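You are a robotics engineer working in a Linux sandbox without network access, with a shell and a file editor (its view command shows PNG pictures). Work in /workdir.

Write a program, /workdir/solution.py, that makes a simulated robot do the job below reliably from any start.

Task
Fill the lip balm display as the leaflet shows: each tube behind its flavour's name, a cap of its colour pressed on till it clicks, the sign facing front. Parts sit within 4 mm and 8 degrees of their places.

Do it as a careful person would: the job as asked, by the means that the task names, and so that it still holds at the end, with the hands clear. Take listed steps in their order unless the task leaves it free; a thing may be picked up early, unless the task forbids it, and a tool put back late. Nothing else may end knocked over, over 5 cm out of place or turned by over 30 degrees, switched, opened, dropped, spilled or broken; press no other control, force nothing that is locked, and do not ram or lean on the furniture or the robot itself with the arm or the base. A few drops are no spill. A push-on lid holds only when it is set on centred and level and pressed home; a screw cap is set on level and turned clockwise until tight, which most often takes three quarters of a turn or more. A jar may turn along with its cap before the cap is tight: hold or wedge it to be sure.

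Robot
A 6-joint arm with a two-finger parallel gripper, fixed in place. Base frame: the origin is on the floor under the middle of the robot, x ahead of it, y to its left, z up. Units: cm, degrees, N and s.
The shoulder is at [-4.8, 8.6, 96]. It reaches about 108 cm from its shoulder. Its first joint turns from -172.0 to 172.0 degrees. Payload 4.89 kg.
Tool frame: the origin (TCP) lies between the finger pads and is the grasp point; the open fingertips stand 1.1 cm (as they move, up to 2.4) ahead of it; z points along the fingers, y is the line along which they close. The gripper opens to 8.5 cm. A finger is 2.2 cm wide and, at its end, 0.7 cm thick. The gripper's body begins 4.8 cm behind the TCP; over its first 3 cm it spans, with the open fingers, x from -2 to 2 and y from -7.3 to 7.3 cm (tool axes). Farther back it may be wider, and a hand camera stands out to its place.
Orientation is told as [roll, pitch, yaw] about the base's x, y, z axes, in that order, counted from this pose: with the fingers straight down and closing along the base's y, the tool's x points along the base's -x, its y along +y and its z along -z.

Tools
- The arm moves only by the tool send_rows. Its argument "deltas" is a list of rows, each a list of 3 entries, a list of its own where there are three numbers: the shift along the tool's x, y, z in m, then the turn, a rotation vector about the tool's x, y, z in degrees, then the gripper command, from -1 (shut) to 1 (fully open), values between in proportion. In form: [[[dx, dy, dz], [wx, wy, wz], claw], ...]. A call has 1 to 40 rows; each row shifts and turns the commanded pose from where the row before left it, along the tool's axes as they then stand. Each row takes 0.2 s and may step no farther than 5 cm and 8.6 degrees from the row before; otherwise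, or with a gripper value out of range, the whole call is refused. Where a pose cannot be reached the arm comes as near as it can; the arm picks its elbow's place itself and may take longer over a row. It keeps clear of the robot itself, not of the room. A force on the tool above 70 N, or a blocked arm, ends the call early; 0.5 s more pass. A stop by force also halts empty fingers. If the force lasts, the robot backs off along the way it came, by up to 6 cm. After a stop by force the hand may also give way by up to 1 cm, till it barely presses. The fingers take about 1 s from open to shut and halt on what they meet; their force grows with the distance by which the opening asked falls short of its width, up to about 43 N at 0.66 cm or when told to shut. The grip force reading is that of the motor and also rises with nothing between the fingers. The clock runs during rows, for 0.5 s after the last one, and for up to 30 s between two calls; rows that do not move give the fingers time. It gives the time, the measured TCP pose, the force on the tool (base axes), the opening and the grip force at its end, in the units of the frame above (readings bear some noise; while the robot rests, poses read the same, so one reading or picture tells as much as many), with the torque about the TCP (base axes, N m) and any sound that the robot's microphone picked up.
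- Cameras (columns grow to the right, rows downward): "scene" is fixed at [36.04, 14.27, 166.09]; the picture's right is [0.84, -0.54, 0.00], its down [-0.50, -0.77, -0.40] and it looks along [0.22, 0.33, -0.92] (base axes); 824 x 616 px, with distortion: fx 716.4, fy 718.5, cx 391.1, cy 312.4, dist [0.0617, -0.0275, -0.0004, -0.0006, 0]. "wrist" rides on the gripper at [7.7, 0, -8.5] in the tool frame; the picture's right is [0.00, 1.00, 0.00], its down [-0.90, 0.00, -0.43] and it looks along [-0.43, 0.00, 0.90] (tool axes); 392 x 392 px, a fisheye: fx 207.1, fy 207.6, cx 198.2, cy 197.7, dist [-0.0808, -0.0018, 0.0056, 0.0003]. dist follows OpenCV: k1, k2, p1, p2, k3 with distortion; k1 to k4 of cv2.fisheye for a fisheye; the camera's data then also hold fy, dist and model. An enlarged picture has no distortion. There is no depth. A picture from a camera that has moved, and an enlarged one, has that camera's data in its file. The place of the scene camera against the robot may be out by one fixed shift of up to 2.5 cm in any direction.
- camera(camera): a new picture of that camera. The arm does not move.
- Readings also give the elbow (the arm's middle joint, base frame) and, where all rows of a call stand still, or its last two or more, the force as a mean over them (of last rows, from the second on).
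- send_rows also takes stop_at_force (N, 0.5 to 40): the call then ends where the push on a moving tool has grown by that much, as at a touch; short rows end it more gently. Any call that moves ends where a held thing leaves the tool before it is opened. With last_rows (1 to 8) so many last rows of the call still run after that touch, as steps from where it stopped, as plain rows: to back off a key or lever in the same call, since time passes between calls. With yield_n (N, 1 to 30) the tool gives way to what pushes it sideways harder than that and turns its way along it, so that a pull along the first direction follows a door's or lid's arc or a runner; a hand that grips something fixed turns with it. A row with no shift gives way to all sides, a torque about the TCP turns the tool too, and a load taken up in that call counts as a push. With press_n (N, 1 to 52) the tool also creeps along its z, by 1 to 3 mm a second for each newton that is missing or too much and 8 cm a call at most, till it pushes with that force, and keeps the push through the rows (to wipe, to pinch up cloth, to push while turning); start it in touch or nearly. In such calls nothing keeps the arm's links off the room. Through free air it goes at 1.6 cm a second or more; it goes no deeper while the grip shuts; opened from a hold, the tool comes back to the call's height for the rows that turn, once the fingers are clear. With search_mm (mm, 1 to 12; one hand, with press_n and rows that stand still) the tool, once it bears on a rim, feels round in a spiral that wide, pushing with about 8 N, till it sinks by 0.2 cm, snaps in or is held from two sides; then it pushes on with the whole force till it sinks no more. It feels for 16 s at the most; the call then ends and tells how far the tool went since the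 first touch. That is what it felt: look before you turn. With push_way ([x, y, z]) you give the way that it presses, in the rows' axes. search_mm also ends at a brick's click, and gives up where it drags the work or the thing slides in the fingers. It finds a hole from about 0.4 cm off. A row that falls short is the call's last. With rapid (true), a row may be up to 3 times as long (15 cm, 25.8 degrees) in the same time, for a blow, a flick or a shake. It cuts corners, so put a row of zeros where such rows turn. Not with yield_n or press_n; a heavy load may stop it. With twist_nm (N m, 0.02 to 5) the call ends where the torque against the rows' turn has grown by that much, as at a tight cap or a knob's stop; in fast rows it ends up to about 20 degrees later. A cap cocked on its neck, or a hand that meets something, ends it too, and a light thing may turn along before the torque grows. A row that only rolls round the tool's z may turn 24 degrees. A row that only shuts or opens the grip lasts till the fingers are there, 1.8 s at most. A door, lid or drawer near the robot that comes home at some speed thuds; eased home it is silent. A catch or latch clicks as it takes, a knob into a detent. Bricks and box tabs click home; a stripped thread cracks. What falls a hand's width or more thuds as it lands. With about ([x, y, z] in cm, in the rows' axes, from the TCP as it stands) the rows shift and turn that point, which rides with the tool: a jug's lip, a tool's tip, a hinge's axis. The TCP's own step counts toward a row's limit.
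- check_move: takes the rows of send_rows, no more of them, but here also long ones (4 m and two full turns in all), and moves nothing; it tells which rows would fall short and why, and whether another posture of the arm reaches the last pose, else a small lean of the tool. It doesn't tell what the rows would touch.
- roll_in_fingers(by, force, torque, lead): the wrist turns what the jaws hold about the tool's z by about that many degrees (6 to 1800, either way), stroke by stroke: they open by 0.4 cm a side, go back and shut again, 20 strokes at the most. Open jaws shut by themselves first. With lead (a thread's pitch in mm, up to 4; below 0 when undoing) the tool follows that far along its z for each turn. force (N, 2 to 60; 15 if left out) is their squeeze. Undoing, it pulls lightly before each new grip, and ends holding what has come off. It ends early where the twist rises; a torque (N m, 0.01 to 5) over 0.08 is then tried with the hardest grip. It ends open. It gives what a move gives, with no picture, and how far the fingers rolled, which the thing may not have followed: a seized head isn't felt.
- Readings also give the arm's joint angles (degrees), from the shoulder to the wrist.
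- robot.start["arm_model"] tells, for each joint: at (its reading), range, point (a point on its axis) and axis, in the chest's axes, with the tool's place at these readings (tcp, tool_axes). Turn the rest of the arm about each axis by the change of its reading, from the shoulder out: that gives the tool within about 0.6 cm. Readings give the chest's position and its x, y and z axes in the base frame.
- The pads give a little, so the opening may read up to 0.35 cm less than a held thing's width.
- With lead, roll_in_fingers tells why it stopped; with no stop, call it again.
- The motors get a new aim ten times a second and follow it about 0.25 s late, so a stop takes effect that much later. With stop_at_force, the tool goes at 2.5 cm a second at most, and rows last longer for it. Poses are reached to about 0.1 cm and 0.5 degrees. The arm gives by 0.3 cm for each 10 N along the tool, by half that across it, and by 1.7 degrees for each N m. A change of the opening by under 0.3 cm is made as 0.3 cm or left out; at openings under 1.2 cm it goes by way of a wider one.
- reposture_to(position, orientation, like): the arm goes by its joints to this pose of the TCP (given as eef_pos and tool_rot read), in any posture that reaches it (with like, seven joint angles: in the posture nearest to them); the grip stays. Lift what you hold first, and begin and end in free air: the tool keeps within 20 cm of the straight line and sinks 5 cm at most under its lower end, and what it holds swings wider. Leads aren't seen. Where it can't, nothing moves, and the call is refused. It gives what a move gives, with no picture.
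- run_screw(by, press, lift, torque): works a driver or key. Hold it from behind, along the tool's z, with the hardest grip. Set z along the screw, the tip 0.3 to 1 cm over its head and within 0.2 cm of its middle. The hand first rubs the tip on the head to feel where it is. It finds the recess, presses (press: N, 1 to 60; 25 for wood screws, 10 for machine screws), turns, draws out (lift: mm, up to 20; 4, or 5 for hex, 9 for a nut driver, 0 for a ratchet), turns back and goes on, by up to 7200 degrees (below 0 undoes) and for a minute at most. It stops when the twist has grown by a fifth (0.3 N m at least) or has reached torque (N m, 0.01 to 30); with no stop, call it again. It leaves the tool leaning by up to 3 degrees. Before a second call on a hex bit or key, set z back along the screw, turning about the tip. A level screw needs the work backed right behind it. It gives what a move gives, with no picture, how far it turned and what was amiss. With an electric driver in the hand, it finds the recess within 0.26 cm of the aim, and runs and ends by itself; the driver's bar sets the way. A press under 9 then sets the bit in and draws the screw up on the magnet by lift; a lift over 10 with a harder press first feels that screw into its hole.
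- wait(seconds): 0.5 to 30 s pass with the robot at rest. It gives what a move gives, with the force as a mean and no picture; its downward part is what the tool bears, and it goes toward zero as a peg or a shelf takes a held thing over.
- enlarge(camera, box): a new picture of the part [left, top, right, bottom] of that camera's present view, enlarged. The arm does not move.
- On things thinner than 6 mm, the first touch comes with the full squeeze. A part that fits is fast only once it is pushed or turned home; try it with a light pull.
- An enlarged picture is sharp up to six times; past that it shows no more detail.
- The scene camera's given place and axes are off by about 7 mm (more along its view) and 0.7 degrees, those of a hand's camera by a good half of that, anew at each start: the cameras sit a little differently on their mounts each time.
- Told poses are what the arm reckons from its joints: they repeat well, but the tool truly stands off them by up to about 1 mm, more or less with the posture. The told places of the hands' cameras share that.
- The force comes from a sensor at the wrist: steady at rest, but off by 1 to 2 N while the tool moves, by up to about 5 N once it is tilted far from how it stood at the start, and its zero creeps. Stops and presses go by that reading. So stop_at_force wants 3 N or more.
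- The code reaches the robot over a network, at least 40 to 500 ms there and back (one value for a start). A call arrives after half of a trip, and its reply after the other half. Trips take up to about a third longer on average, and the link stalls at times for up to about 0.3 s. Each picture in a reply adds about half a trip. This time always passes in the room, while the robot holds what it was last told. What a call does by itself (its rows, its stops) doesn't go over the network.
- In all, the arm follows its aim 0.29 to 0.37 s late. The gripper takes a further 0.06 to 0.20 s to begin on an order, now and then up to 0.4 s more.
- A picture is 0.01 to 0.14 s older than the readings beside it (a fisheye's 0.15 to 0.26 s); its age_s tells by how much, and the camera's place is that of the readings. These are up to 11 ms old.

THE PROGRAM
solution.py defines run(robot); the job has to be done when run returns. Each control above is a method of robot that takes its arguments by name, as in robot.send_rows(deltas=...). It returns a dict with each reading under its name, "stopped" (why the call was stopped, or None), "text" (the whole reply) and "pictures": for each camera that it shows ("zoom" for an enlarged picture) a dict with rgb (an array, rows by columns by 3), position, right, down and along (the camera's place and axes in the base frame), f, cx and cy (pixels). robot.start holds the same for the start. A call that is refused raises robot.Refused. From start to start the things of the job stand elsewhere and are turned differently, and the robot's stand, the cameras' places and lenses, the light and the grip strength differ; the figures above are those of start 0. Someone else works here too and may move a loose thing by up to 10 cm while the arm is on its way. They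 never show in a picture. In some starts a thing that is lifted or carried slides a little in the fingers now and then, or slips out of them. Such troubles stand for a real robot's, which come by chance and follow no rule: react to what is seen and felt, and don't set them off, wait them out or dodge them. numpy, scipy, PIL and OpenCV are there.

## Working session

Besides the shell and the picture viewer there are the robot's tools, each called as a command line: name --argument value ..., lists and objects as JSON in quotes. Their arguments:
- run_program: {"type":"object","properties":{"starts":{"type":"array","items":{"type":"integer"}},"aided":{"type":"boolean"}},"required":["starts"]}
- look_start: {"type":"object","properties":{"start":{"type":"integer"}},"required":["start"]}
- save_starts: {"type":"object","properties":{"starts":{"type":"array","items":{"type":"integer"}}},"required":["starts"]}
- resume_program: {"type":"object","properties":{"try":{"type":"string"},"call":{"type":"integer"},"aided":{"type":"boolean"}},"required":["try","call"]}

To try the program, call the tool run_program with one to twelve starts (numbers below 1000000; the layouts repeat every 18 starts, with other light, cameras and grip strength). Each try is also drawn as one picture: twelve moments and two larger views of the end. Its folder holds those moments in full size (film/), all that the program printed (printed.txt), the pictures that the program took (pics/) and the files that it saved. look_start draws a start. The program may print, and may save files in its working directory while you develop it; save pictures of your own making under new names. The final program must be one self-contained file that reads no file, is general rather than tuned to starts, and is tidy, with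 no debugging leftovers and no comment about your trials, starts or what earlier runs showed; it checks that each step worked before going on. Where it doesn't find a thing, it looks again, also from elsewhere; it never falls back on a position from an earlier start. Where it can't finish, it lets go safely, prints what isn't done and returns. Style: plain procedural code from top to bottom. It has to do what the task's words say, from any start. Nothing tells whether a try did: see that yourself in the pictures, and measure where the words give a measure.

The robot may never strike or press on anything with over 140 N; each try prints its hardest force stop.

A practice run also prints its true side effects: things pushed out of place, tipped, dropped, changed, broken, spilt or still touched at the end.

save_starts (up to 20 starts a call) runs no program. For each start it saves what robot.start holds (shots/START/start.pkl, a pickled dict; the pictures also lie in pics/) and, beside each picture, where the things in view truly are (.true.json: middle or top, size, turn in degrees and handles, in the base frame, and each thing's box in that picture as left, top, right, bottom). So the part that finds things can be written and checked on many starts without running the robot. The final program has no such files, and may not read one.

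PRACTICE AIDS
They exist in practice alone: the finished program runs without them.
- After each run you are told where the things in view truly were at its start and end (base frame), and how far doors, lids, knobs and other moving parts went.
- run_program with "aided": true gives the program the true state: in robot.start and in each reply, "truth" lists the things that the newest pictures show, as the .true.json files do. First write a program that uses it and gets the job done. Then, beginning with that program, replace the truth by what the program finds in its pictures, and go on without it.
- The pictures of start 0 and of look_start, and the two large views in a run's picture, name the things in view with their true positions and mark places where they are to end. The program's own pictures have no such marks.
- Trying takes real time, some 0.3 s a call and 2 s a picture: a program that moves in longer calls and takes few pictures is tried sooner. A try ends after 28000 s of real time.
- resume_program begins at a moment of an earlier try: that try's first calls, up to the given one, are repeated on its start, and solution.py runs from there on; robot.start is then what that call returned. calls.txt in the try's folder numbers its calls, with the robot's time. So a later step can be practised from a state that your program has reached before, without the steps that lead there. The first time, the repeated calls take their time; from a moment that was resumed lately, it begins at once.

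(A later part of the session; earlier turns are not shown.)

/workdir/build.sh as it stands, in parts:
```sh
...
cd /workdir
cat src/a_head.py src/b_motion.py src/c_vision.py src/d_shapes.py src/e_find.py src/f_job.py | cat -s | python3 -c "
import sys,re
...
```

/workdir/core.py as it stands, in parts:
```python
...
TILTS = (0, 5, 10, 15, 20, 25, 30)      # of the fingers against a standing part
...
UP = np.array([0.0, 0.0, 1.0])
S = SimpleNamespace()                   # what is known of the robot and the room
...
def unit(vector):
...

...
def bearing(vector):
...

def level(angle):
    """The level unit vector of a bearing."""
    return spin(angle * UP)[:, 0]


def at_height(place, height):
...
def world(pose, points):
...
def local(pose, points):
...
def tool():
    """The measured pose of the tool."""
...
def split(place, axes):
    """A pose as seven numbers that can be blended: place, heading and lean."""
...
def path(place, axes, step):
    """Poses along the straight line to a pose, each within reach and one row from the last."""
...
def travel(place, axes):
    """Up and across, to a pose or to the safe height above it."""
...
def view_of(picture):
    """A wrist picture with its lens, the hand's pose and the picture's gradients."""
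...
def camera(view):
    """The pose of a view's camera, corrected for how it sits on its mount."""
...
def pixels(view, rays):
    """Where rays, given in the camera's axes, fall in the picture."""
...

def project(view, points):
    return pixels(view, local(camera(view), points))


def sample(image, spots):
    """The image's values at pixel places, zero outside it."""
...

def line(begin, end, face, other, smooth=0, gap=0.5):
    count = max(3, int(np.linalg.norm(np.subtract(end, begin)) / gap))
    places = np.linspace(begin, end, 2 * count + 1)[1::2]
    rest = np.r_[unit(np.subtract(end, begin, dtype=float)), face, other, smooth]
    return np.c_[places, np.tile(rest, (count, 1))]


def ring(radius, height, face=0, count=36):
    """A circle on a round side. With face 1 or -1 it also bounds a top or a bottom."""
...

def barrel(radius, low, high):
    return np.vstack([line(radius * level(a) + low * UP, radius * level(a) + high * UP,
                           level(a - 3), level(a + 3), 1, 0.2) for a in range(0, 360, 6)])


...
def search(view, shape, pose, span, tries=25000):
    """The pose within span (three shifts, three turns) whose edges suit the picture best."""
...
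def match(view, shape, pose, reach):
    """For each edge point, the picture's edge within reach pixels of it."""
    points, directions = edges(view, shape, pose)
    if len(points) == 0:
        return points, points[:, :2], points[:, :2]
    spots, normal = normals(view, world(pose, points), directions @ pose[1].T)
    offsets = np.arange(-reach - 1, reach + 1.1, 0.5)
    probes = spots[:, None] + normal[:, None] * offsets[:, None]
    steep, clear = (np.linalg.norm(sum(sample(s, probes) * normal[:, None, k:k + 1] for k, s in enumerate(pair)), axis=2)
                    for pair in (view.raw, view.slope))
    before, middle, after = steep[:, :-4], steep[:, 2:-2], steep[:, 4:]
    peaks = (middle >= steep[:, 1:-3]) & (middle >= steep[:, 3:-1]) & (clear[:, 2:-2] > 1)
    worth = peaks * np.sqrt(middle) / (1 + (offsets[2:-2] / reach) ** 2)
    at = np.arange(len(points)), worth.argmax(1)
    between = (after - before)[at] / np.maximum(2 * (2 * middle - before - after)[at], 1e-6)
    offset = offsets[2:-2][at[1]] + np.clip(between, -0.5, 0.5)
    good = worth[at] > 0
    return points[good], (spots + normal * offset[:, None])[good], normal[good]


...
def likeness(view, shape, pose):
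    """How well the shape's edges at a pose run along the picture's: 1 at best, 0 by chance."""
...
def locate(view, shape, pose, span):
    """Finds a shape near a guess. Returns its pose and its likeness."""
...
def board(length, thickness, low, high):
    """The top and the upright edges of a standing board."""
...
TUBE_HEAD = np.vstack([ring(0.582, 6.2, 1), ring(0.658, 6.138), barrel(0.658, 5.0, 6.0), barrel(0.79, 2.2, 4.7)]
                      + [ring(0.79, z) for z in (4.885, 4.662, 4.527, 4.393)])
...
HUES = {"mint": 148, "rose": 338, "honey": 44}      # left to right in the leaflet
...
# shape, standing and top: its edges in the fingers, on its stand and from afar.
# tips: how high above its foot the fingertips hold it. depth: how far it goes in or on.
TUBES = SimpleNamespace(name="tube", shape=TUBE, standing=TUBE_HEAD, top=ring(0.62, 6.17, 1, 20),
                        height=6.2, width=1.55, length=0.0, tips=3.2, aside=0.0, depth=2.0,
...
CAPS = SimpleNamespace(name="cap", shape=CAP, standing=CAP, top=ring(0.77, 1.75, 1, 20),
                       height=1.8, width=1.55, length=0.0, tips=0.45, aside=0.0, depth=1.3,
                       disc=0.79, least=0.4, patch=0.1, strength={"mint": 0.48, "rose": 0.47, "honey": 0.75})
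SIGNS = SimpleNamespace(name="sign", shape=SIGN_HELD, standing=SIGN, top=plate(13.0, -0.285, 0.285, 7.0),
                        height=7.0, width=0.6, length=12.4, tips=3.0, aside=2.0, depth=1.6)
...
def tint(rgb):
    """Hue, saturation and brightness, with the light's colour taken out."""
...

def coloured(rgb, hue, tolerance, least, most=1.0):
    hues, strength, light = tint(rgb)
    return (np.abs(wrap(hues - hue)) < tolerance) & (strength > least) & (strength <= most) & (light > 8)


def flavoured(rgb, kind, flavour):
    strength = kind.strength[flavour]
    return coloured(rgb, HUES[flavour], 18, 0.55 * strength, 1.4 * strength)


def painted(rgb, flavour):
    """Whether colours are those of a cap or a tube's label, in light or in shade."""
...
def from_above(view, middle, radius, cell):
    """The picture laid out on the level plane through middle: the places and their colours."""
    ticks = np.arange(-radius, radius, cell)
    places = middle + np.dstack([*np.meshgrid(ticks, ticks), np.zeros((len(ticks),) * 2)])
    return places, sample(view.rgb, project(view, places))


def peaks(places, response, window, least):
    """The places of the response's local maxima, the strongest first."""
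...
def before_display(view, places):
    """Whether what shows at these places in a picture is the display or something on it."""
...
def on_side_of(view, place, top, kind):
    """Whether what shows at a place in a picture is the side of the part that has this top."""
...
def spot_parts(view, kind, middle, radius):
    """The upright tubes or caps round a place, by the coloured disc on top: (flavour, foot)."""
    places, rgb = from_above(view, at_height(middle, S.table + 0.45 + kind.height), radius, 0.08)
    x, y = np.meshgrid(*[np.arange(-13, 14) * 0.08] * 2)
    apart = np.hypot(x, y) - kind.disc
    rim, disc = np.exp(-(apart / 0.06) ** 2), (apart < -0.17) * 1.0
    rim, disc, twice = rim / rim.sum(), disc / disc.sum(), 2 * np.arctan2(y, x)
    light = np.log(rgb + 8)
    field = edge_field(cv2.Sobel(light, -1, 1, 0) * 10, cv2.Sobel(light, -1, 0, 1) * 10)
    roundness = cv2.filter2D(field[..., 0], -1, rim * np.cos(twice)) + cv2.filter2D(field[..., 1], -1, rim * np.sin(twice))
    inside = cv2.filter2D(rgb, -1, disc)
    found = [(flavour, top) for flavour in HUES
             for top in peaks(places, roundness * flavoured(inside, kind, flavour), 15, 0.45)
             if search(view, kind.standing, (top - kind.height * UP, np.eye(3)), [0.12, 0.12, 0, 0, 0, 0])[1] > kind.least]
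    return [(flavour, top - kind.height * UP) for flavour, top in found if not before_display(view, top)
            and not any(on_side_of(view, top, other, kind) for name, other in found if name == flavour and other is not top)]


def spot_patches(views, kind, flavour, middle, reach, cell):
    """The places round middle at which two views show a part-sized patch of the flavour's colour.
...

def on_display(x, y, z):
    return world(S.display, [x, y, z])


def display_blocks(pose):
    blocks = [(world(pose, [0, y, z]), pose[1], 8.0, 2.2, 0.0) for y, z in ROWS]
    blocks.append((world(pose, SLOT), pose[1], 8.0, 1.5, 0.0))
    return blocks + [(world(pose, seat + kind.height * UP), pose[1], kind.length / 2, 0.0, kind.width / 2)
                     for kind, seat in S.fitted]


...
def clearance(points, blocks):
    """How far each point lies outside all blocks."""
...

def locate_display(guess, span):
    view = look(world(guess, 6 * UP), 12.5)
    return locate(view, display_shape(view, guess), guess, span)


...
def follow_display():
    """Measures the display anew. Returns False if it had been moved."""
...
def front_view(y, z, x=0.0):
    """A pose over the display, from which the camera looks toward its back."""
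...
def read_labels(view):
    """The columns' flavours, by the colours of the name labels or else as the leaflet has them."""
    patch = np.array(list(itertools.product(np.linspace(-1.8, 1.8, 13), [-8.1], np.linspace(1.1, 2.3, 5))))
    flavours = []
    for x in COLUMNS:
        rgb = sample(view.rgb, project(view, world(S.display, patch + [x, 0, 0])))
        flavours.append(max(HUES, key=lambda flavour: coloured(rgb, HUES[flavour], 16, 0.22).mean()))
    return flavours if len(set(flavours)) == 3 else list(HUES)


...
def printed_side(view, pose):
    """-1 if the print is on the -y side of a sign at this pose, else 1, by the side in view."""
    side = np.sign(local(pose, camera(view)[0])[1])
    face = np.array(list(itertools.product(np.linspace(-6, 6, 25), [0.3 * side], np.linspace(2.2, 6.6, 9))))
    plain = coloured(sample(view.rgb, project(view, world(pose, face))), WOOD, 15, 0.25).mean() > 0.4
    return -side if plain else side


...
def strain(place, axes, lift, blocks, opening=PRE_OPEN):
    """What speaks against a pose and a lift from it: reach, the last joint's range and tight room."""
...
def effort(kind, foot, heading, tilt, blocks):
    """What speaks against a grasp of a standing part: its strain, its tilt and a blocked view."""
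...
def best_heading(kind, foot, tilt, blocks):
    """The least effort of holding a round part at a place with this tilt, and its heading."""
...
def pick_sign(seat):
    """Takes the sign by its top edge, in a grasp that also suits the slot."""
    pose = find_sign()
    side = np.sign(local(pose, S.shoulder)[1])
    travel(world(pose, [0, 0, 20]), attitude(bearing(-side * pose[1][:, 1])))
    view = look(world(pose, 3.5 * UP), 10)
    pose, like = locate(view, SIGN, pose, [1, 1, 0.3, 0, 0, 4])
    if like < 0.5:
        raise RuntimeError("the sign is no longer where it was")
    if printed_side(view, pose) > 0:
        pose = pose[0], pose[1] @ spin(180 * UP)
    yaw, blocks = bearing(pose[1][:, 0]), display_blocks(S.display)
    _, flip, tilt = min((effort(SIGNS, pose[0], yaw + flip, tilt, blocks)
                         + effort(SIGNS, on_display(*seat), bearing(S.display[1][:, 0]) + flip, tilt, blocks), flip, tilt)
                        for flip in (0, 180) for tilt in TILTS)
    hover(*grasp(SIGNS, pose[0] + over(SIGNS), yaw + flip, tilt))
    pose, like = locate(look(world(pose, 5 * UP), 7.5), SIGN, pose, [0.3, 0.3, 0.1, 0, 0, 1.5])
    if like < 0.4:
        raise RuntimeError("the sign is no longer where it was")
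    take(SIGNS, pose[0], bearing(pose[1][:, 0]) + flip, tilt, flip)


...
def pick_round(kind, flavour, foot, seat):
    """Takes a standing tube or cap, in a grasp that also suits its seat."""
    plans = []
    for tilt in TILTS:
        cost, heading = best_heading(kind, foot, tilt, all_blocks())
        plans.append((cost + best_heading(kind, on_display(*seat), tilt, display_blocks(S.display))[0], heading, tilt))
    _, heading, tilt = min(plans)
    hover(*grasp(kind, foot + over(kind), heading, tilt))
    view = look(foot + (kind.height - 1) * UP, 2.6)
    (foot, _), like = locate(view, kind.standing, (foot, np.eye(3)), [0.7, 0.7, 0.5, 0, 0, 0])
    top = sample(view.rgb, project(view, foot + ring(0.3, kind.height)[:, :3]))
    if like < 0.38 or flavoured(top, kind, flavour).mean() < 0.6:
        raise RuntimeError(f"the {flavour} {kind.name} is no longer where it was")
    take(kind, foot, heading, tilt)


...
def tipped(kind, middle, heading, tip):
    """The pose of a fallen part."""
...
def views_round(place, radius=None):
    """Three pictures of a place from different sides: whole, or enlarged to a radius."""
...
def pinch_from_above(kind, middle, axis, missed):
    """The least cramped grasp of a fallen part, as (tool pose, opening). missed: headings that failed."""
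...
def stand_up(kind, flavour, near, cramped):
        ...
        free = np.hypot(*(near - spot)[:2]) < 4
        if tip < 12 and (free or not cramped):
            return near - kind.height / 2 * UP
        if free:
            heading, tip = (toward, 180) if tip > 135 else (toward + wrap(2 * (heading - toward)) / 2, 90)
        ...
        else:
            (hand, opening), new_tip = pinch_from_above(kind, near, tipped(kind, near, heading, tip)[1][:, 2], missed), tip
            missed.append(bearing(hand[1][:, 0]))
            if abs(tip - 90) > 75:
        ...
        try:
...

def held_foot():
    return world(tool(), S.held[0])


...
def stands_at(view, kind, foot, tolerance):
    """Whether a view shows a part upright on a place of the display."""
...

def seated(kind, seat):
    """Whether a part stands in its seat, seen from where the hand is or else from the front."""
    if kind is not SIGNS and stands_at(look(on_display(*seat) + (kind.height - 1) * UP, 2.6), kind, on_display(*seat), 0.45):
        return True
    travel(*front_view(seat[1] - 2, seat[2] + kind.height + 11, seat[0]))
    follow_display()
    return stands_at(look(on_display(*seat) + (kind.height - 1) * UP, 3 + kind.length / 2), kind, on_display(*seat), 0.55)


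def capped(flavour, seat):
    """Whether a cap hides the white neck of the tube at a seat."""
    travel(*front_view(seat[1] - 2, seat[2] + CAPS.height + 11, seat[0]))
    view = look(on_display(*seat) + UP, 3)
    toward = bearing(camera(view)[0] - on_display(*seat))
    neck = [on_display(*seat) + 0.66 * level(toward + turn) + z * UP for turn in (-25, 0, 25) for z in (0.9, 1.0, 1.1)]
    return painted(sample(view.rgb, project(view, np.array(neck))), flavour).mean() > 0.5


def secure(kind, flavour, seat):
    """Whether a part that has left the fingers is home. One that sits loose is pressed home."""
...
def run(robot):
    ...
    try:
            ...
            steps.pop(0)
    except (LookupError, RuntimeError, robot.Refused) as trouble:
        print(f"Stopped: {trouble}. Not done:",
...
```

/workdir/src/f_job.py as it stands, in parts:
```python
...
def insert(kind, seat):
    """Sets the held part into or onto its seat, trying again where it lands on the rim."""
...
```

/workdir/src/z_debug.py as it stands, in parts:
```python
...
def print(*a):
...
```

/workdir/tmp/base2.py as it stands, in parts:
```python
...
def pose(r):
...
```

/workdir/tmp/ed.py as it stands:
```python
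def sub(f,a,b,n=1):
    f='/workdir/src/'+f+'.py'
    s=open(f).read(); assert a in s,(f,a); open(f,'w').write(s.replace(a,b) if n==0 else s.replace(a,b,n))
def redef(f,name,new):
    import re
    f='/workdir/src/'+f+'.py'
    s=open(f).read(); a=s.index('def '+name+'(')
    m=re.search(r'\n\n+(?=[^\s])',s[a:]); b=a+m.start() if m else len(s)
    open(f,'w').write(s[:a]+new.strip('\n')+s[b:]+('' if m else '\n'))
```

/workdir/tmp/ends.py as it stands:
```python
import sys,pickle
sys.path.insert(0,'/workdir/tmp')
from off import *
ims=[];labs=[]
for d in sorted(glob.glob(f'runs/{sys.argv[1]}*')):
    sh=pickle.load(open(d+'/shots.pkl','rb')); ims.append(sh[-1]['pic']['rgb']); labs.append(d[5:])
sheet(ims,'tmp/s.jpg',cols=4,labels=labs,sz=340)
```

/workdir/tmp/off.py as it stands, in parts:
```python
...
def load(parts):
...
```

```bash
cd /workdir && python3 tmp/stats.py 023 | cut -c1-330; python3 tmp/nat.py 023; grep -B4 -A5 "PRINT" runs/023_start508/log.txt | cut -c1-180; python3 tmp/ends.py 023
```

```text
locate_display ?             n 252 med 0.64 low 0.44(506#100) 0.46(506#95) 0.46(509#112) dmax [0.21, 0.26, 0.42]
calibrate DISPLAY            n  60 med 0.82 low 0.73(506#6) 0.74(506#5) 0.75(505#5) dmax [1.1, 0.8, 0.49]
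centre_on_fingers ?          n  12 med 0.82 low 0.48(515#8) 0.68(508#8) 0.77(507#8) dmax [0.0, 0.07, 0.0]
find_sign SIGN_IN_REST       n  13 med 0.69 low 0.12(508#10) 0.56(506#10) 0.58(509#10) dmax [1.31, 0.77, 0.29]
pick_sign SIGN               n  24 med 0.83 low 0.65(505#12) 0.70(510#12) 0.76(504#12) dmax [0.14, 0.14, 0.18]
measure_entry ?              n  13 med 0.73 low 0.62(512#14) 0.69(506#14) 0.70(505#14) dmax [0.06, 0.06, 0.06]
measure_held SIGN_HELD       n  13 med 0.58 low 0.45(513#15) 0.50(505#14) 0.50(506#14) dmax [0.16, 0.04, 0.08]
stands_at SIGN               n  12 med 0.79 low 0.72(506#16) 0.72(509#16) 0.76(512#16) dmax [0.09, 0.31, 0.11]
pick_round TUBE_HEAD         n 109 med 0.70 low 0.11(508#93) 0.60(506#94) 0.60(506#99) dmax [0.27, 0.67, 0.61]
measure_entry HOLE           n 108 med 0.74 low 0.59(512#106) 0.60(513#102) 0.62(511#69) dmax [0.08, 0.14, 0.02]
measure_held TUBE            n 108 med 0.65 low 0.54(509#33) 0.55(509#108) 0.56(506#101) dmax [0.09, 0.07, 0.06]
stands_at TUBE_HEAD          n 108 med 0.77 low 0.67(512#102) 0.68(512#107) 0.69(512#72) dmax [0.1, 0.18, 0.19]
pick_round CAP               n 112 med 0.73 low 0.00(509#54) 0.01(507#115) 0.01(513#53) dmax [0.78, 0.6, 0.49]
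measure_entry TUBE_HEAD      n 108 med 0.74 low 0.57(507#47) 0.60(507#52) 0.60(507#57) dmax [0.14, 0.43, 0.08]
measure_held CAP             n 108 med 0.57 low 0.33(511#114) 0.39(506#121) 0.40(509#93) dmax [0.12, 0.06, 0.06]
stands_at CAP                n 108 med 0.60 low 0.49(512#62) 0.49(512#92) 0.49(512#122) dmax [0.19, 0.23, 0.25]
507 ch-6 1081  Trying again: the honey cap is no longer where it was.; 508 tm-2 push9; 508 tm-6 726  Trying again: the mint tube is no longer where it was.; 509 cr3 349  Trying again: the rose cap is no longer where it was.; 512 th-6 push9; 513 sd7 try2; 513 sd7 push9; 513 cr3 341  Trying again: the rose cap is no longer where i
12 long runs
712   -> None
712 == tm-6
718   #92 parts m(70,70) r(72,67) h(67,72)
726   #93 pick_round TUBE_HEAD like 0.11 at [70.47, 70.98, 73.77] d [0.23, 0.67, -0.61] rot [0.0, 0.0, 0.0]
726 PRINT Trying again: the mint tube is no longer where it was.
734   #94 parts m(72,72) r(72,67) h(67,72) h(79,59)
742   #95 pick_round TUBE_HEAD like 0.7 at [71.94, 72.03, 74.44] d [-0.06, 0.05, 0.06] rot [0.0, 0.0, 0.0]
744   settle [-0.02, -0.03, -0.06] [0.24, 0.25, 0.09] stretch 80.35
748   sink 5.08 8 False z 80.16 foot  F [0.4, 2.0, 0.4] open 2.76 snap
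753   took [71.94, 72.03, 74.44] head 81.61 tilt 20 open 1.48 25.3
```

View /workdir/tmp/s.jpg

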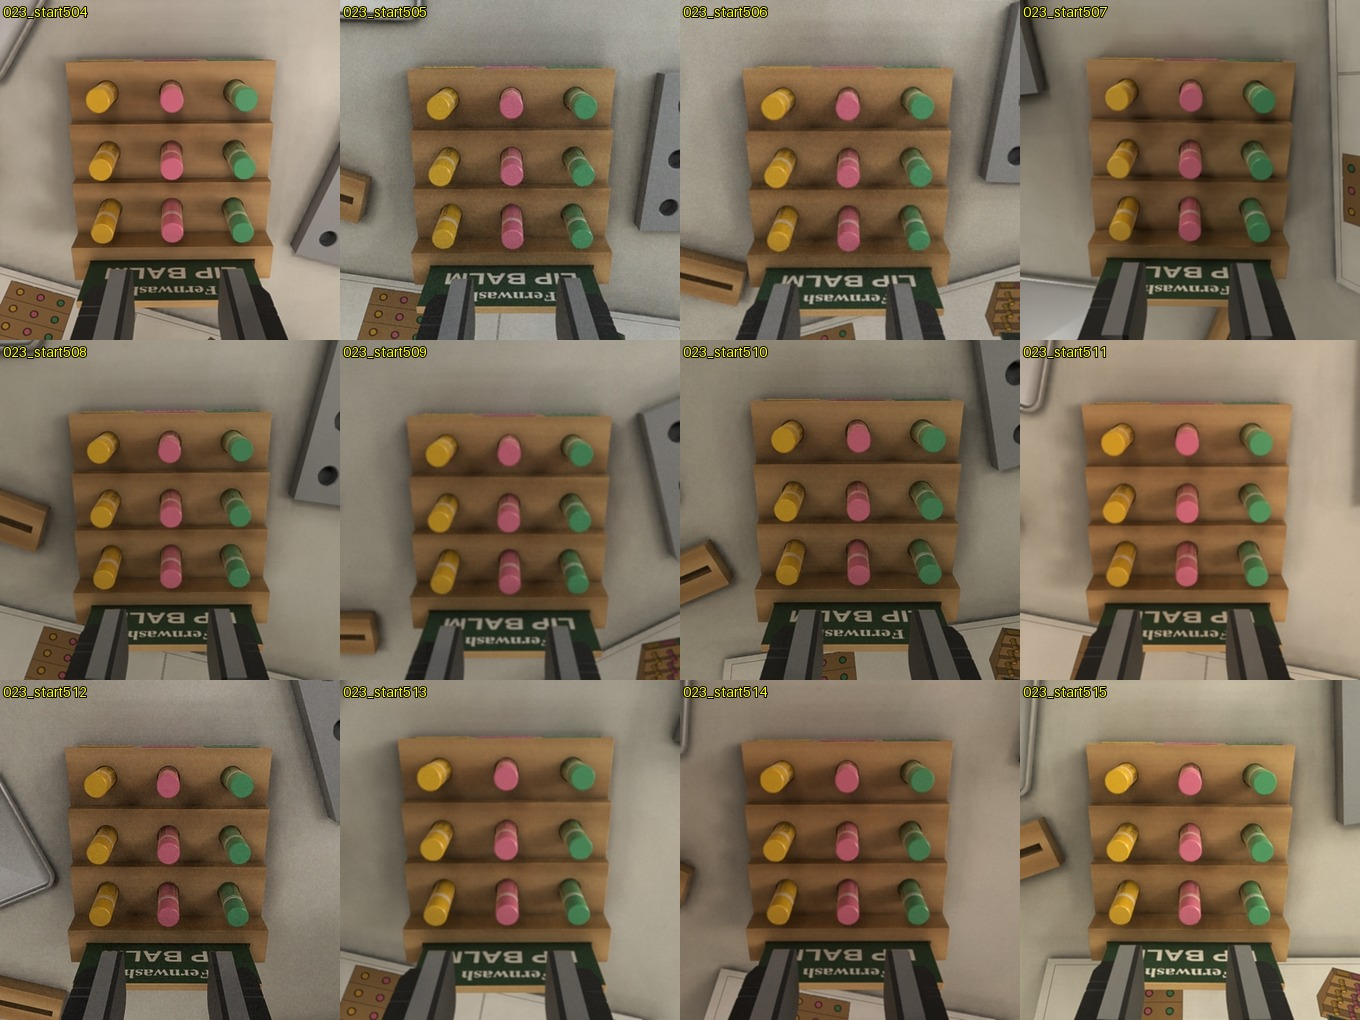

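```bash
cd /workdir && python3 tmp/show.py 023:508 92 94 023:513 14 15 023:515 8 023:504 8; sed -n '/== sd7/,/== tm3/p' runs/023_start513/log.txt | cut -c1-190 | tail -22; grep -A1 centre_on runs/023_start515/log.txt | cut -c1-200
```

```text
46   settle [0.01, 0.03, -0.05] [0.2, 0.01, 0.01] stretch 57.96
50   sink 6.04 8 False z 79.72 foot  F [0.3, -0.1, 0.3] open 2.84 
55   took [70.66, 21.29, 74.41] head 92.79 tilt 0 open 0.6 33.7
59   #13 locate_display ? like 0.73 at [65.77, 46.53, 73.94] d [0.0, -0.02, -0.03] rot [0.0, 0.0, 0.0]
63   #14 measure_entry ? like 0.74 at [65.77, 46.57, 73.96] d [-0.03, 0.01, 0.01] rot [0.0, 0.0, -0.0]
63   #14 measure_held SIGN_HELD like 0.55 at [72.27, 47.59, 85.82] d [0.07, -0.04, 0.04] rot [0.0, -0.1, -0.0]
63   held [-1.9, 0.04, 5.26] [0.5, 0.0, 179.9] []
63   entry ([72.27, 47.69, 82.46], [-0.0, -0.0, 1.6]) []
69   settle [0.02, -0.01, -0.06] [-0.2, -0.14, 0.18] stretch 71.54
71   sink 2.3 4 True z 87.48 foot [72.24, 47.73, 82.23] F [-0.3, 1.6, -1.1] open 0.6 
75   #15 measure_entry ? like 0.74 at [65.79, 46.52, 73.96] d [0.04, 0.01, 0.01] rot [0.0, 0.0, 0.0]
75   #15 measure_held SIGN_HELD like 0.45 at [72.34, 47.49, 85.76] d [0.16, -0.02, -0.05] rot [0.0, -0.4, -0.0]
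75   held [-1.74, 0.06, 5.31] [1.1, -0.0, 179.9] []
75   entry ([72.29, 47.65, 82.46], [-0.0, -0.0, 1.6]) []
86   settle [0.03, 0.01, -0.01] [0.25, -0.16, 0.26] stretch 71.55
90   sink 2.3 4 True z 86.66 foot [72.29, 47.7, 81.38] F [0.1, 0.0, -0.1] open 0.6 
93   sink 1.6 9 True z 86.24 foot [72.34, 47.61, 80.96] F [-1.7, 0.1, 1.3] open 0.6 
100   #16 locate_display ? like 0.71 at [65.75, 46.52, 73.93] d [0.0, -0.04, -0.04] rot [0.0, 0.0, 0.0]
100   #17 stands_at SIGN like 0.79 at [72.49, 47.74, 80.77] d [-0.05, 0.25, -0.06] rot [1.0, 0.1, 0.1]
100   secure True 
100   -> None
100 == tm3
27   #8 centre_on_fingers ? like 0.48 at [56.9, 45.81, 91.99] d [-0.0, 0.05, 0.0] rot [0.0, 0.0, 0.0]
27   mount [-0.19, 0.05, 0.06, -0.03, -0.03, -0.23]
```

View /workdir/tmp/s.jpg

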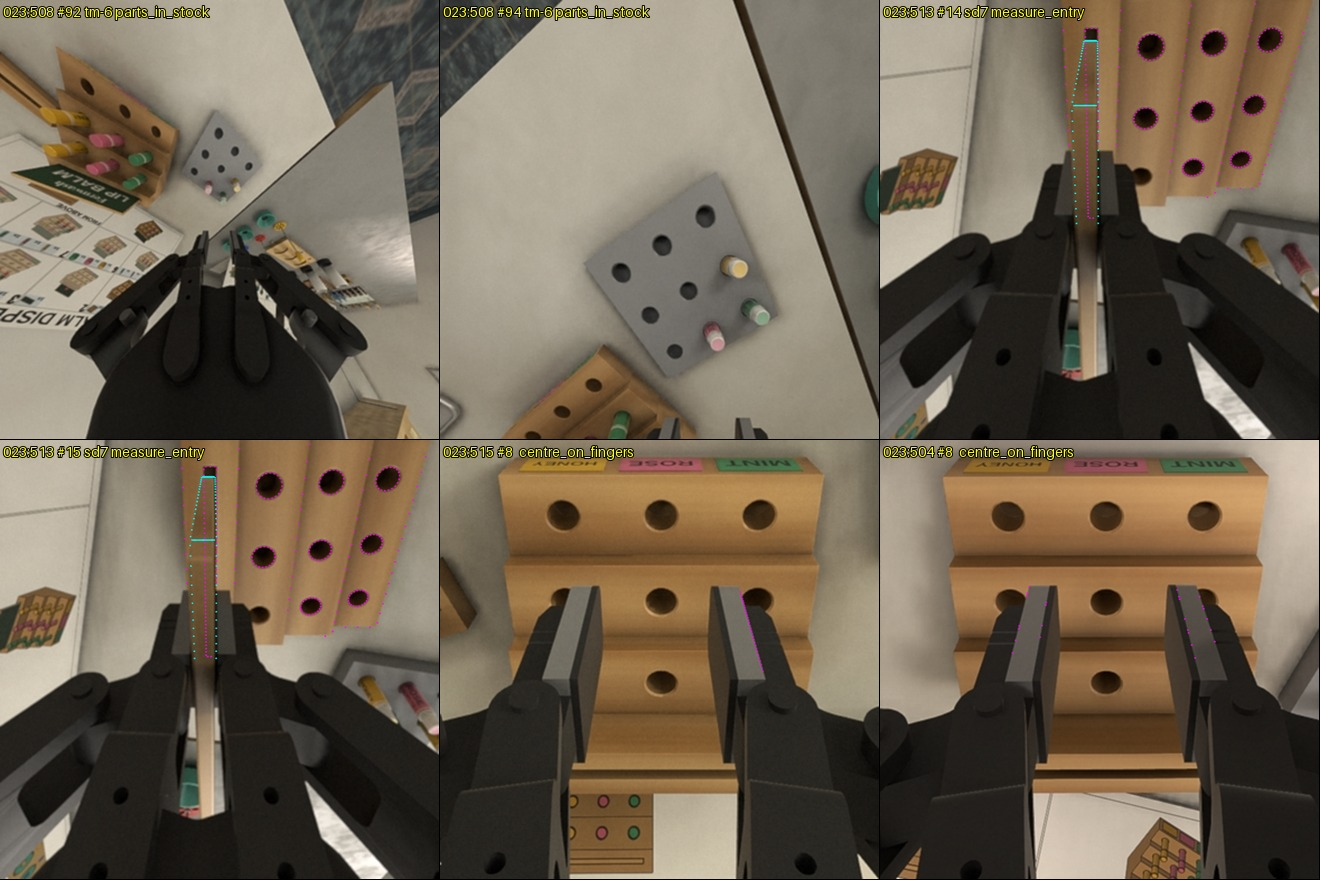

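```bash
cd /workdir && cat > tmp/q3.py <<'E'
import sys,collections
sys.path.insert(0,'/workdir/tmp')
from off import *
c=collections.defaultdict(list)
for d in sorted(glob.glob('runs/02[23]*')):
    sh=pickle.load(open(d+'/shots.pkl','rb'))
    for i,s in enumerate(sh):
        p=s['pic']
        if p.get('model')!='fisheye': c[s['tag'].split()[-1]].append((round(p['f']),d[14:],i,p['rgb'].shape[:2],round(p['cx']),round(p['cy'])))
for k,v in c.items():
    v.sort(); print(k,len(v),'median f',v[len(v)//2][0],'n<200',sum(x[0]<200 for x in v),v[:3])
sh=pickle.load(open('runs/023_start508/shots.pkl','rb')); print({k:v for k,v in sh[92]['pic'].items() if k!='rgb'})
E
python3 tmp/q3.py; grep -n "enlarge" runs/023_start508/calls.txt | sed -n 78,92p | cut -c1-200
```

```text
locate_display 507 median f 241 n<200 165 [(91, '356', 100, (392, 392), 196, 196), (91, '356', 115, (392, 392), 196, 196), (91, '356', 120, (392, 392), 196, 196)]
calibrate 120 median f 283 n<200 0 [(241, '317', 6, (392, 392), 193, 322), (241, '356', 6, (392, 392), 195, 323), (241, '391', 6, (392, 392), 196, 324)]
centre_on_fingers 24 median f 438 n<200 0 [(436, '314', 8, (392, 392), 199, 88), (437, '341', 8, (392, 392), 199, 89), (437, '508', 8, (392, 392), 194, 89)]
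find_sign 26 median f 486 n<200 0 [(390, '315', 10, (392, 392), 528, 440), (390, '513', 10, (392, 392), 527, 439), (435, '312', 10, (392, 392), 506, 457)]
pick_sign 48 median f 411 n<200 0 [(355, '316', 12, (392, 392), 195, 123), (357, '314', 12, (392, 392), 196, 124), (357, '323', 12, (392, 392), 198, 124)]
measure_entry 458 median f 639 n<200 0 [(263, '514', 14, (392, 392), 198, 100), (266, '513', 15, (392, 392), 191, 105), (267, '513', 14, (392, 392), 193, 105)]
seated 457 median f 1149 n<200 0 [(393, '508', 17, (392, 392), 206, 226), (408, '374', 16, (392, 392), 200, 199), (410, '314', 16, (392, 392), 200, 202)]
survey 307 median f 408 n<200 0 [(224, '317', 43, (392, 392), 194, 409), (224, '374', 44, (392, 392), 198, 409), (225, '356', 21, (392, 392), 194, 409)]
parts_in_stock 440 median f 272 n<200 9 [(91, '508', 25, (392, 392), 196, 196), (91, '508', 30, (392, 392), 196, 196), (91, '508', 35, (392, 392), 196, 196)]
pick_round 440 median f 1165 n<200 0 [(1118, '508', 95, (392, 392), 187, 230), (1121, '508', 93, (392, 392), 189, 228), (1147, '317', 84, (392, 392), 188, 126)]
run 24 median f 449 n<200 0 [(445, '314', 124, (392, 392), 196, 265), (448, '323', 122, (392, 392), 198, 265), (448, '341', 123, (392, 392), 199, 265)]
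{'position': array([ 63.1 ,  63.46, 101.73]), 'right': array([-0.631,  0.776,  0.003]), 'down': array([0.598, 0.484, 0.639]), 'along': array([ 0.495,  0.405, -0.769]), 'f': 91.4, 'cx': 195.8, 'cy': 195.8, 'age_s': 0.221}
357:357 615.4 s enlarge
361:361 624.3 s enlarge
369:369 638.1 s enlarge
372:372 641.5 s enlarge
380:380 659.4 s enlarge
384:384 665.1 s enlarge
388:388 673.9 s enlarge
396:396 687.9 s enlarge
399:399 691.3 s enlarge
409:409 712.1 s enlarge
413:413 718.0 s enlarge
417:417 725.6 s enlarge
421:421 733.5 s enlarge
425:425 742.6 s enlarge
433:433 757.8 s enlarge
```

```bash
cd /workdir && python3 - <<'E'
import sys; sys.path.insert(0,'tmp')
from ed import *
redef('c_vision','look','''
def look(middle=None, radius=None):
    """A wrist picture: the whole view, or enlarged on a ball where that shows more."""
    if middle is not None:
        ray = local(S.lens, local(tool(), middle))
        size = S.fisheye.rgb.shape[0]
        half = np.clip(S.fisheye.focal[0] * radius / np.linalg.norm(ray), size / 12, size / 3)
        spot = np.clip(pixels(S.fisheye, ray), half, size - half)
        zoom = S.robot.enlarge(camera="wrist", box=np.r_[spot - half, spot + half].tolist())["pictures"]["zoom"]
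        if zoom["f"] > 0.75 * S.fisheye.focal[0]:
            return view_of(zoom)
    return view_of(S.robot.camera(camera="wrist")["pictures"]["wrist"])
''')
E
./build.sh; python3 - <<'E'
import pickle,glob,collections
c=collections.Counter()
for d in sorted(glob.glob('/workdir/runs/023*')):
    for s in pickle.load(open(d+'/shots.pkl','rb')):
        if s['pic'].get('model')!='fisheye' and s['pic']['f']<260: c[int(s['pic']['f']//20*20)]+=1
print(sorted(c.items()))
E
awk 'length>118 {print NR": "$0}' core.py
```

```text
[(80, 11), (100, 1), (120, 11), (140, 51), (160, 10), (180, 4), (200, 15), (220, 55), (240, 62)]
290:     covered = (back > 0) & (share[..., 0] < 1) & (aside > -0.1 - 0.3 * np.maximum(back - 4, 0)) & (aside < 0.9 + 0.7 * back)
399:     steep, clear = (np.linalg.norm(sum(sample(s, probes) * normal[:, None, k:k + 1] for k, s in enumerate(pair)), axis=2)
469: TUBE = np.vstack([TUBE_HEAD, barrel(0.79, 0.8, 2.2), ring(0.77, 0.0, -1)] + [ring(0.79, z) for z in (1.215, 1.345, 1.475)])
470: CAP = np.vstack([ring(0.731, 1.8, 1, 48), ring(0.791, 1.69, 0, 48), ring(0.79, -0.03, -1, 48), barrel(0.79, 0.1, 1.6)])
472: SIGN_HELD = np.vstack([board(13.0, 0.57, 0.0, 7.0)] + [line((x, -0.25, z), (x, 0.25, z), (x / 6.5, 0, 0), (0, 0, z / 3.5 - 1), 0, 0.025)
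585:     roundness = cv2.filter2D(field[..., 0], -1, rim * np.cos(twice)) + cv2.filter2D(field[..., 1], -1, rim * np.sin(twice))
589:              if search(view, kind.standing, (top - kind.height * UP, np.eye(3)), [0.12, 0.12, 0, 0, 0, 0])[1] > kind.least]
591:             and not any(on_side_of(view, top, other, kind) for name, other in found if name == flavour and other is not top)]
811:     sides = [np.c_[np.full(25, a * x), np.linspace(-y, y, 25), np.full(25, z)] for x, y, z in profile for a in (-1, 0, 1)]
828:     return strain(place, axes, kind.depth + 3.5, blocks) + tilt / 12 + 4 * max(0, 0.5 - clearance(sight, blocks).min())
869:                          + effort(SIGNS, on_display(*seat), bearing(S.display[1][:, 0]) + flip, tilt, blocks), flip, tilt)
896:     feet = sorted((place for name, place in parts if name == flavour), key=lambda place: np.linalg.norm(place - S.shoulder))
907:         plans.append((cost + best_heading(kind, on_display(*seat), tilt, display_blocks(S.display))[0], heading, tilt))
929:     view, end = max(itertools.product(views, (axis, -axis)), key=lambda seen: unit(camera(seen[0])[0] - middle) @ seen[1])
931:     inside, rim = (tint(sample(view.rgb, project(view, world(pose, ring(radius, CAPS.height)[:, :3]))))[2] for radius in (0.3, 0.7))
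948:         poses.append((pose, np.median([search(view, kind.shape, pose, [0.06, 0.06, 0.06, 0, 0, 0])[1] for view in views])))
984:         for guess in spot_patches(views_round(middle), kind, flavour, at_height(middle, S.table + 5), (40, 4.6), 0.25)[:25]:
1077:             (hand, opening), new_tip = pinch_from_above(kind, near, tipped(kind, near, heading, tip)[1][:, 2], missed), tip
1124:         slid = max((locate(view, kind.shape, (foot - drop * UP, axes), span) for drop in drops), key=lambda found: found[1])
1214:     if kind is not SIGNS and stands_at(look(on_display(*seat) + (kind.height - 1) * UP, 2.6), kind, on_display(*seat), 0.45):
1218:     return stands_at(look(on_display(*seat) + (kind.height - 1) * UP, 3 + kind.length / 2), kind, on_display(*seat), 0.55)
1226:     neck = [on_display(*seat) + 0.66 * level(toward + turn) + z * UP for turn in (-25, 0, 25) for z in (0.9, 1.0, 1.1)]
```

```bash
cd /workdir && cp -r src tmp/src_023 && python3 - <<'E'
import sys; sys.path.insert(0,'tmp')
from ed import *
sub('c_vision','''    covered = (back > 0) & (share[..., 0] < 1) & (aside > -0.1 - 0.3 * np.maximum(back - 4, 0)) & (aside < 0.9 + 0.7 * back)
    return inside & ~covered''','''    on_finger = (back > 0) & (aside > -0.1 - 0.3 * np.maximum(back - 4, 0)) & (aside < 0.9 + 0.7 * back)
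    return inside & ~(on_finger & (share[..., 0] < 1))''')
sub('c_vision','''    steep, clear = (np.linalg.norm(sum(sample(s, probes) * normal[:, None, k:k + 1] for k, s in enumerate(pair)), axis=2)
                    for pair in (view.raw, view.slope))
''','''    x, y = normal[:, None, :1], normal[:, None, 1:]
    steep, clear = (np.linalg.norm(x * sample(across, probes) + y * sample(down, probes), axis=2)
                    for across, down in (view.raw, view.slope))
''')
sub('c_vision','''    peaks = (middle >= steep[:, 1:-3]) & (middle >= steep[:, 3:-1]) & (clear[:, 2:-2] > 1)
    worth = peaks * ''','''    crest = (middle >= steep[:, 1:-3]) & (middle >= steep[:, 3:-1]) & (clear[:, 2:-2] > 1)
    worth = crest * ''')
sub('c_vision','''def project(view, points):
''','''def project(view, points):
    """Where points of the base frame fall in the picture."""
''')
sub('c_vision','''def line(begin, end, face, other, smooth=0, gap=0.5):
''','''def line(begin, end, face, other, smooth=0, gap=0.5):
    """A straight edge between two faces."""
''')
sub('c_vision','''def barrel(radius, low, high):
''','''def barrel(radius, low, high):
    """The side of an upright cylinder."""
''')
sub('d_shapes','''TUBE = np.vstack([TUBE_HEAD, barrel(0.79, 0.8, 2.2), ring(0.77, 0.0, -1)] + [ring(0.79, z) for z in (1.215, 1.345, 1.475)])
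CAP = np.vstack([ring(0.731, 1.8, 1, 48), ring(0.791, 1.69, 0, 48), ring(0.79, -0.03, -1, 48), barrel(0.79, 0.1, 1.6)])
''','''TUBE = np.vstack([TUBE_HEAD, barrel(0.79, 0.8, 2.2), ring(0.77, 0.0, -1)]
                 + [ring(0.79, z) for z in (1.215, 1.345, 1.475)])
CAP = np.vstack([ring(0.731, 1.8, 1, 48), ring(0.791, 1.69, 0, 48), ring(0.79, -0.03, -1, 48),
                 barrel(0.79, 0.1, 1.6)])
''')
sub('d_shapes','''SIGN_HELD = np.vstack([board(13.0, 0.57, 0.0, 7.0)] + [line((x, -0.25, z), (x, 0.25, z), (x / 6.5, 0, 0), (0, 0, z / 3.5 - 1), 0, 0.025)
                                                       for x in (-6.5, 6.5) for z in (0.0, 7.0)])
''','''SIGN_HELD = np.vstack([board(13.0, 0.57, 0.0, 7.0)]
                      + [line((x, -0.25, z), (x, 0.25, z), (x / 6.5, 0, 0), (0, 0, z / 3.5 - 1), 0, 0.025)
                         for x in (-6.5, 6.5) for z in (0.0, 7.0)])
''')
sub('d_shapes','''# tips: how high above its foot the fingertips hold it. depth: how far it goes in or on.
''','''# tips and aside: how high above its foot, and how far off its middle, the fingertips hold it.
# depth: how far it goes in or on. disc and strength: the radius and the saturation of its top.
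# least and patch: how clearly its edges and its paint have to show.
''')
sub('e_find','''def coloured(rgb, hue, tolerance, least, most=1.0):
''','''def coloured(rgb, hue, tolerance, least, most=1.0):
    """Whether colours are near a hue, with a saturation from least to most."""
''')
sub('e_find','''def flavoured(rgb, kind, flavour):
''','''def flavoured(rgb, kind, flavour):
    """Whether colours are those of the top of a tube or cap."""
''')
sub('e_find','''    roundness = cv2.filter2D(field[..., 0], -1, rim * np.cos(twice)) + cv2.filter2D(field[..., 1], -1, rim * np.sin(twice))
''','''    roundness = sum(cv2.filter2D(field[..., k], -1, rim * wave(twice)) for k, wave in enumerate((np.cos, np.sin)))
''')
sub('e_find','''    found = [(flavour, top) for flavour in HUES
             for top in peaks(places, roundness * flavoured(inside, kind, flavour), 15, 0.45)
             if search(view, kind.standing, (top - kind.height * UP, np.eye(3)), [0.12, 0.12, 0, 0, 0, 0])[1] > kind.least]
    return [(flavour, top - kind.height * UP) for flavour, top in found if not before_display(view, top)
            and not any(on_side_of(view, top, other, kind) for name, other in found if name == flavour and other is not top)]
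''','''    parts, span = [], [0.12, 0.12, 0, 0, 0, 0]
    for flavour in HUES:
        tops = [top for top in peaks(places, roundness * flavoured(inside, kind, flavour), 15, 0.45)
                if search(view, kind.standing, (top - kind.height * UP, np.eye(3)), span)[1] > kind.least]
        parts += [(flavour, top - kind.height * UP) for top in tops if not before_display(view, top)
                  and not any(on_side_of(view, top, other, kind) for other in tops if other is not top)]
    return parts
''')
sub('f_job','''def on_display(x, y, z):
''','''def on_display(x, y, z):
    """A point of the display in the base frame."""
''')
sub('f_job','''def display_blocks(pose):
''','''def display_blocks(pose):
    """The display's steps and the parts in it."""
''')
sub('f_job','''def locate_display(guess, span):
''','''def locate_display(guess, span):
    """Finds the display near a guess in a new picture. Returns its pose and its likeness."""
''')
sub('f_job','''    sides = [np.c_[np.full(25, a * x), np.linspace(-y, y, 25), np.full(25, z)] for x, y, z in profile for a in (-1, 0, 1)]
''','''    sides = [np.linspace((a * x, -y, z), (a * x, y, z), 25) for x, y, z in profile for a in (-1, 0, 1)]
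''')
sub('f_job','''    return strain(place, axes, kind.depth + 3.5, blocks) + tilt / 12 + 4 * max(0, 0.5 - clearance(sight, blocks).min())
''','''    blocked = max(0, 0.5 - clearance(sight, blocks).min())
    return strain(place, axes, kind.depth + 3.5, blocks) + tilt / 12 + 4 * blocked
''')
sub('f_job','''    yaw, blocks = bearing(pose[1][:, 0]), display_blocks(S.display)
    _, flip, tilt = min((effort(SIGNS, pose[0], yaw + flip, tilt, blocks)
                         + effort(SIGNS, on_display(*seat), bearing(S.display[1][:, 0]) + flip, tilt, blocks), flip, tilt)
                        for flip in (0, 180) for tilt in TILTS)
''','''    yaw, blocks = yaw_of(pose), display_blocks(S.display)
    _, flip, tilt = min((effort(SIGNS, pose[0], yaw + flip, tilt, blocks)
                         + effort(SIGNS, on_display(*seat), yaw_of(S.display) + flip, tilt, blocks), flip, tilt)
                        for flip in (0, 180) for tilt in TILTS)
''')
sub('f_job','bearing(S.display[1][:, 0])','yaw_of(S.display)',0)
sub('f_job','bearing(pose[1][:, 0])','yaw_of(pose)',0)
sub('f_job','bearing(hand[1][:, 0])','yaw_of(hand)',0)
sub('b_motion','''def level(angle):''','''def yaw_of(pose):
    return bearing(pose[1][:, 0])


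def level(angle):''')
sub('f_job','''    feet = sorted((place for name, place in parts if name == flavour), key=lambda place: np.linalg.norm(place - S.shoulder))
''','''    feet = [place for name, place in parts if name == flavour]
    feet.sort(key=lambda place: np.linalg.norm(place - S.shoulder))
''')
sub('f_job','''        plans.append((cost + best_heading(kind, on_display(*seat), tilt, display_blocks(S.display))[0], heading, tilt))
''','''        cost += best_heading(kind, on_display(*seat), tilt, display_blocks(S.display))[0]
        plans.append((cost, heading, tilt))
''')
sub('f_job','''    view, end = max(itertools.product(views, (axis, -axis)), key=lambda seen: unit(camera(seen[0])[0] - middle) @ seen[1])
''','''    view, end = max(itertools.product(views, (axis, -axis)),
                    key=lambda seen: unit(camera(seen[0])[0] - middle) @ seen[1])
''')
sub('f_job','''    inside, rim = (tint(sample(view.rgb, project(view, world(pose, ring(radius, CAPS.height)[:, :3]))))[2] for radius in (0.3, 0.7))
''','''    inside, rim = (tint(colours(view, world(pose, ring(radius, CAPS.height)[:, :3])))[2] for radius in (0.3, 0.7))
''')
sub('c_vision','''def look(middle''','''def colours(view, points):
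    """The picture's colours at points of the base frame."""
    return sample(view.rgb, project(view, points))


def look(middle''')
sub('e_find','sample(view.rgb, project(view, places))','colours(view, places)')
sub('f_job','sample(view.rgb, project(view, world(S.display, patch + [x, 0, 0])))','colours(view, world(S.display, patch + [x, 0, 0]))')
sub('f_job','sample(view.rgb, project(view, world(pose, face)))','colours(view, world(pose, face))')
sub('f_job','sample(view.rgb, project(view, foot + ring(0.3, kind.height)[:, :3]))','colours(view, foot + ring(0.3, kind.height)[:, :3])')
sub('f_job','''        poses.append((pose, np.median([search(view, kind.shape, pose, [0.06, 0.06, 0.06, 0, 0, 0])[1] for view in views])))
''','''        likes = [search(view, kind.shape, pose, [0.06, 0.06, 0.06, 0, 0, 0])[1] for view in views]
        poses.append((pose, np.median(likes)))
''')
sub('f_job','''        for guess in spot_patches(views_round(middle), kind, flavour, at_height(middle, S.table + 5), (40, 4.6), 0.25)[:25]:
''','''        views = views_round(middle)
        for guess in spot_patches(views, kind, flavour, at_height(middle, S.table + 5), (40, 4.6), 0.25)[:25]:
''')
sub('f_job','''            (hand, opening), new_tip = pinch_from_above(kind, near, tipped(kind, near, heading, tip)[1][:, 2], missed), tip
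''','''            axis, new_tip = tipped(kind, near, heading, tip)[1][:, 2], tip
            hand, opening = pinch_from_above(kind, near, axis, missed)
''')
sub('f_job','''        slid = max((locate(view, kind.shape, (foot - drop * UP, axes), span) for drop in drops), key=lambda found: found[1])
''','''        fits = [locate(view, kind.shape, (foot - drop * UP, axes), span) for drop in drops]
        slid = max(fits, key=lambda found: found[1])
''')
redef('f_job','seated','''
def seated(kind, seat):
    """Whether a part stands in its seat, seen from where the hand is or else from the front."""
    foot, head = on_display(*seat), (kind.height - 1) * UP
    if kind is not SIGNS and stands_at(look(foot + head, 2.6), kind, foot, 0.45):
        return True
    travel(*front_view(seat[1] - 2, seat[2] + kind.height + 11, seat[0]))
    follow_display()
    foot = on_display(*seat)
    return stands_at(look(foot + head, 3 + kind.length / 2), kind, foot, 0.55)
''')
redef('f_job','capped','''
def capped(flavour, seat):
    """Whether a cap hides the white neck of the tube at a seat."""
    foot = on_display(*seat)
    travel(*front_view(seat[1] - 2, seat[2] + CAPS.height + 11, seat[0]))
    view = look(foot + UP, 3)
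    toward = bearing(camera(view)[0] - foot)
    neck = [foot + 0.66 * level(toward + turn) + z * UP for turn in (-25, 0, 25) for z in (0.9, 1.0, 1.1)]
    return painted(colours(view, np.array(neck)), flavour).mean() > 0.5
''')
sub('f_job','except (LookupError, RuntimeError, robot.Refused) as trouble:','except (LookupError, RuntimeError, ValueError, robot.Refused) as trouble:')
sub('f_job','''def held_foot():
''','''def held_foot():
    """Where the held part's foot is now."""
''')
E
./build.sh; awk 'length>118 {print NR": "$0}' core.py; grep -n "sample(view.rgb" core.py; python3 - <<'E'
import ast,builtins,re
s=open('/workdir/core.py').read(); t=ast.parse(s)
names=[n.name for n in t.body if isinstance(n,ast.FunctionDef)]+[x.id for n in t.body if isinstance(n,ast.Assign) for tg in n.targets for x in ast.walk(tg) if isinstance(x,ast.Name)]
used={}
for n in ast.walk(t):
    if isinstance(n,ast.Name) and isinstance(n.ctx,ast.Load): used[n.id]=used.get(n.id,0)+1
print('unused',[n for n in names if n not in used])
# locals that shadow top-level functions
fn={n.name for n in t.body if isinstance(n,ast.FunctionDef)}
for f in t.body:
    if isinstance(f,ast.FunctionDef):
        loc={x.id for x in ast.walk(f) if isinstance(x,ast.Name) and isinstance(x.ctx,ast.Store)}|{a.arg for a in f.args.args}
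        if loc&fn: print(f.name,loc&fn)
print(sorted(set(re.findall(r'\bS\.(\w+)',s))))
E
```

```text
275:    return sample(view.rgb, project(view, points))
unused []
send {'astray'}
path {'begin'}
line {'begin'}
normals {'run'}
['aim', 'display', 'fallen', 'fisheye', 'fitted', 'heard', 'held', 'lens', 'let_go', 'mount', 'opening', 'origin', 'reading', 'robot', 'shoulder', 'stock', 'table', 'tilt', 'waiting', 'white']
```

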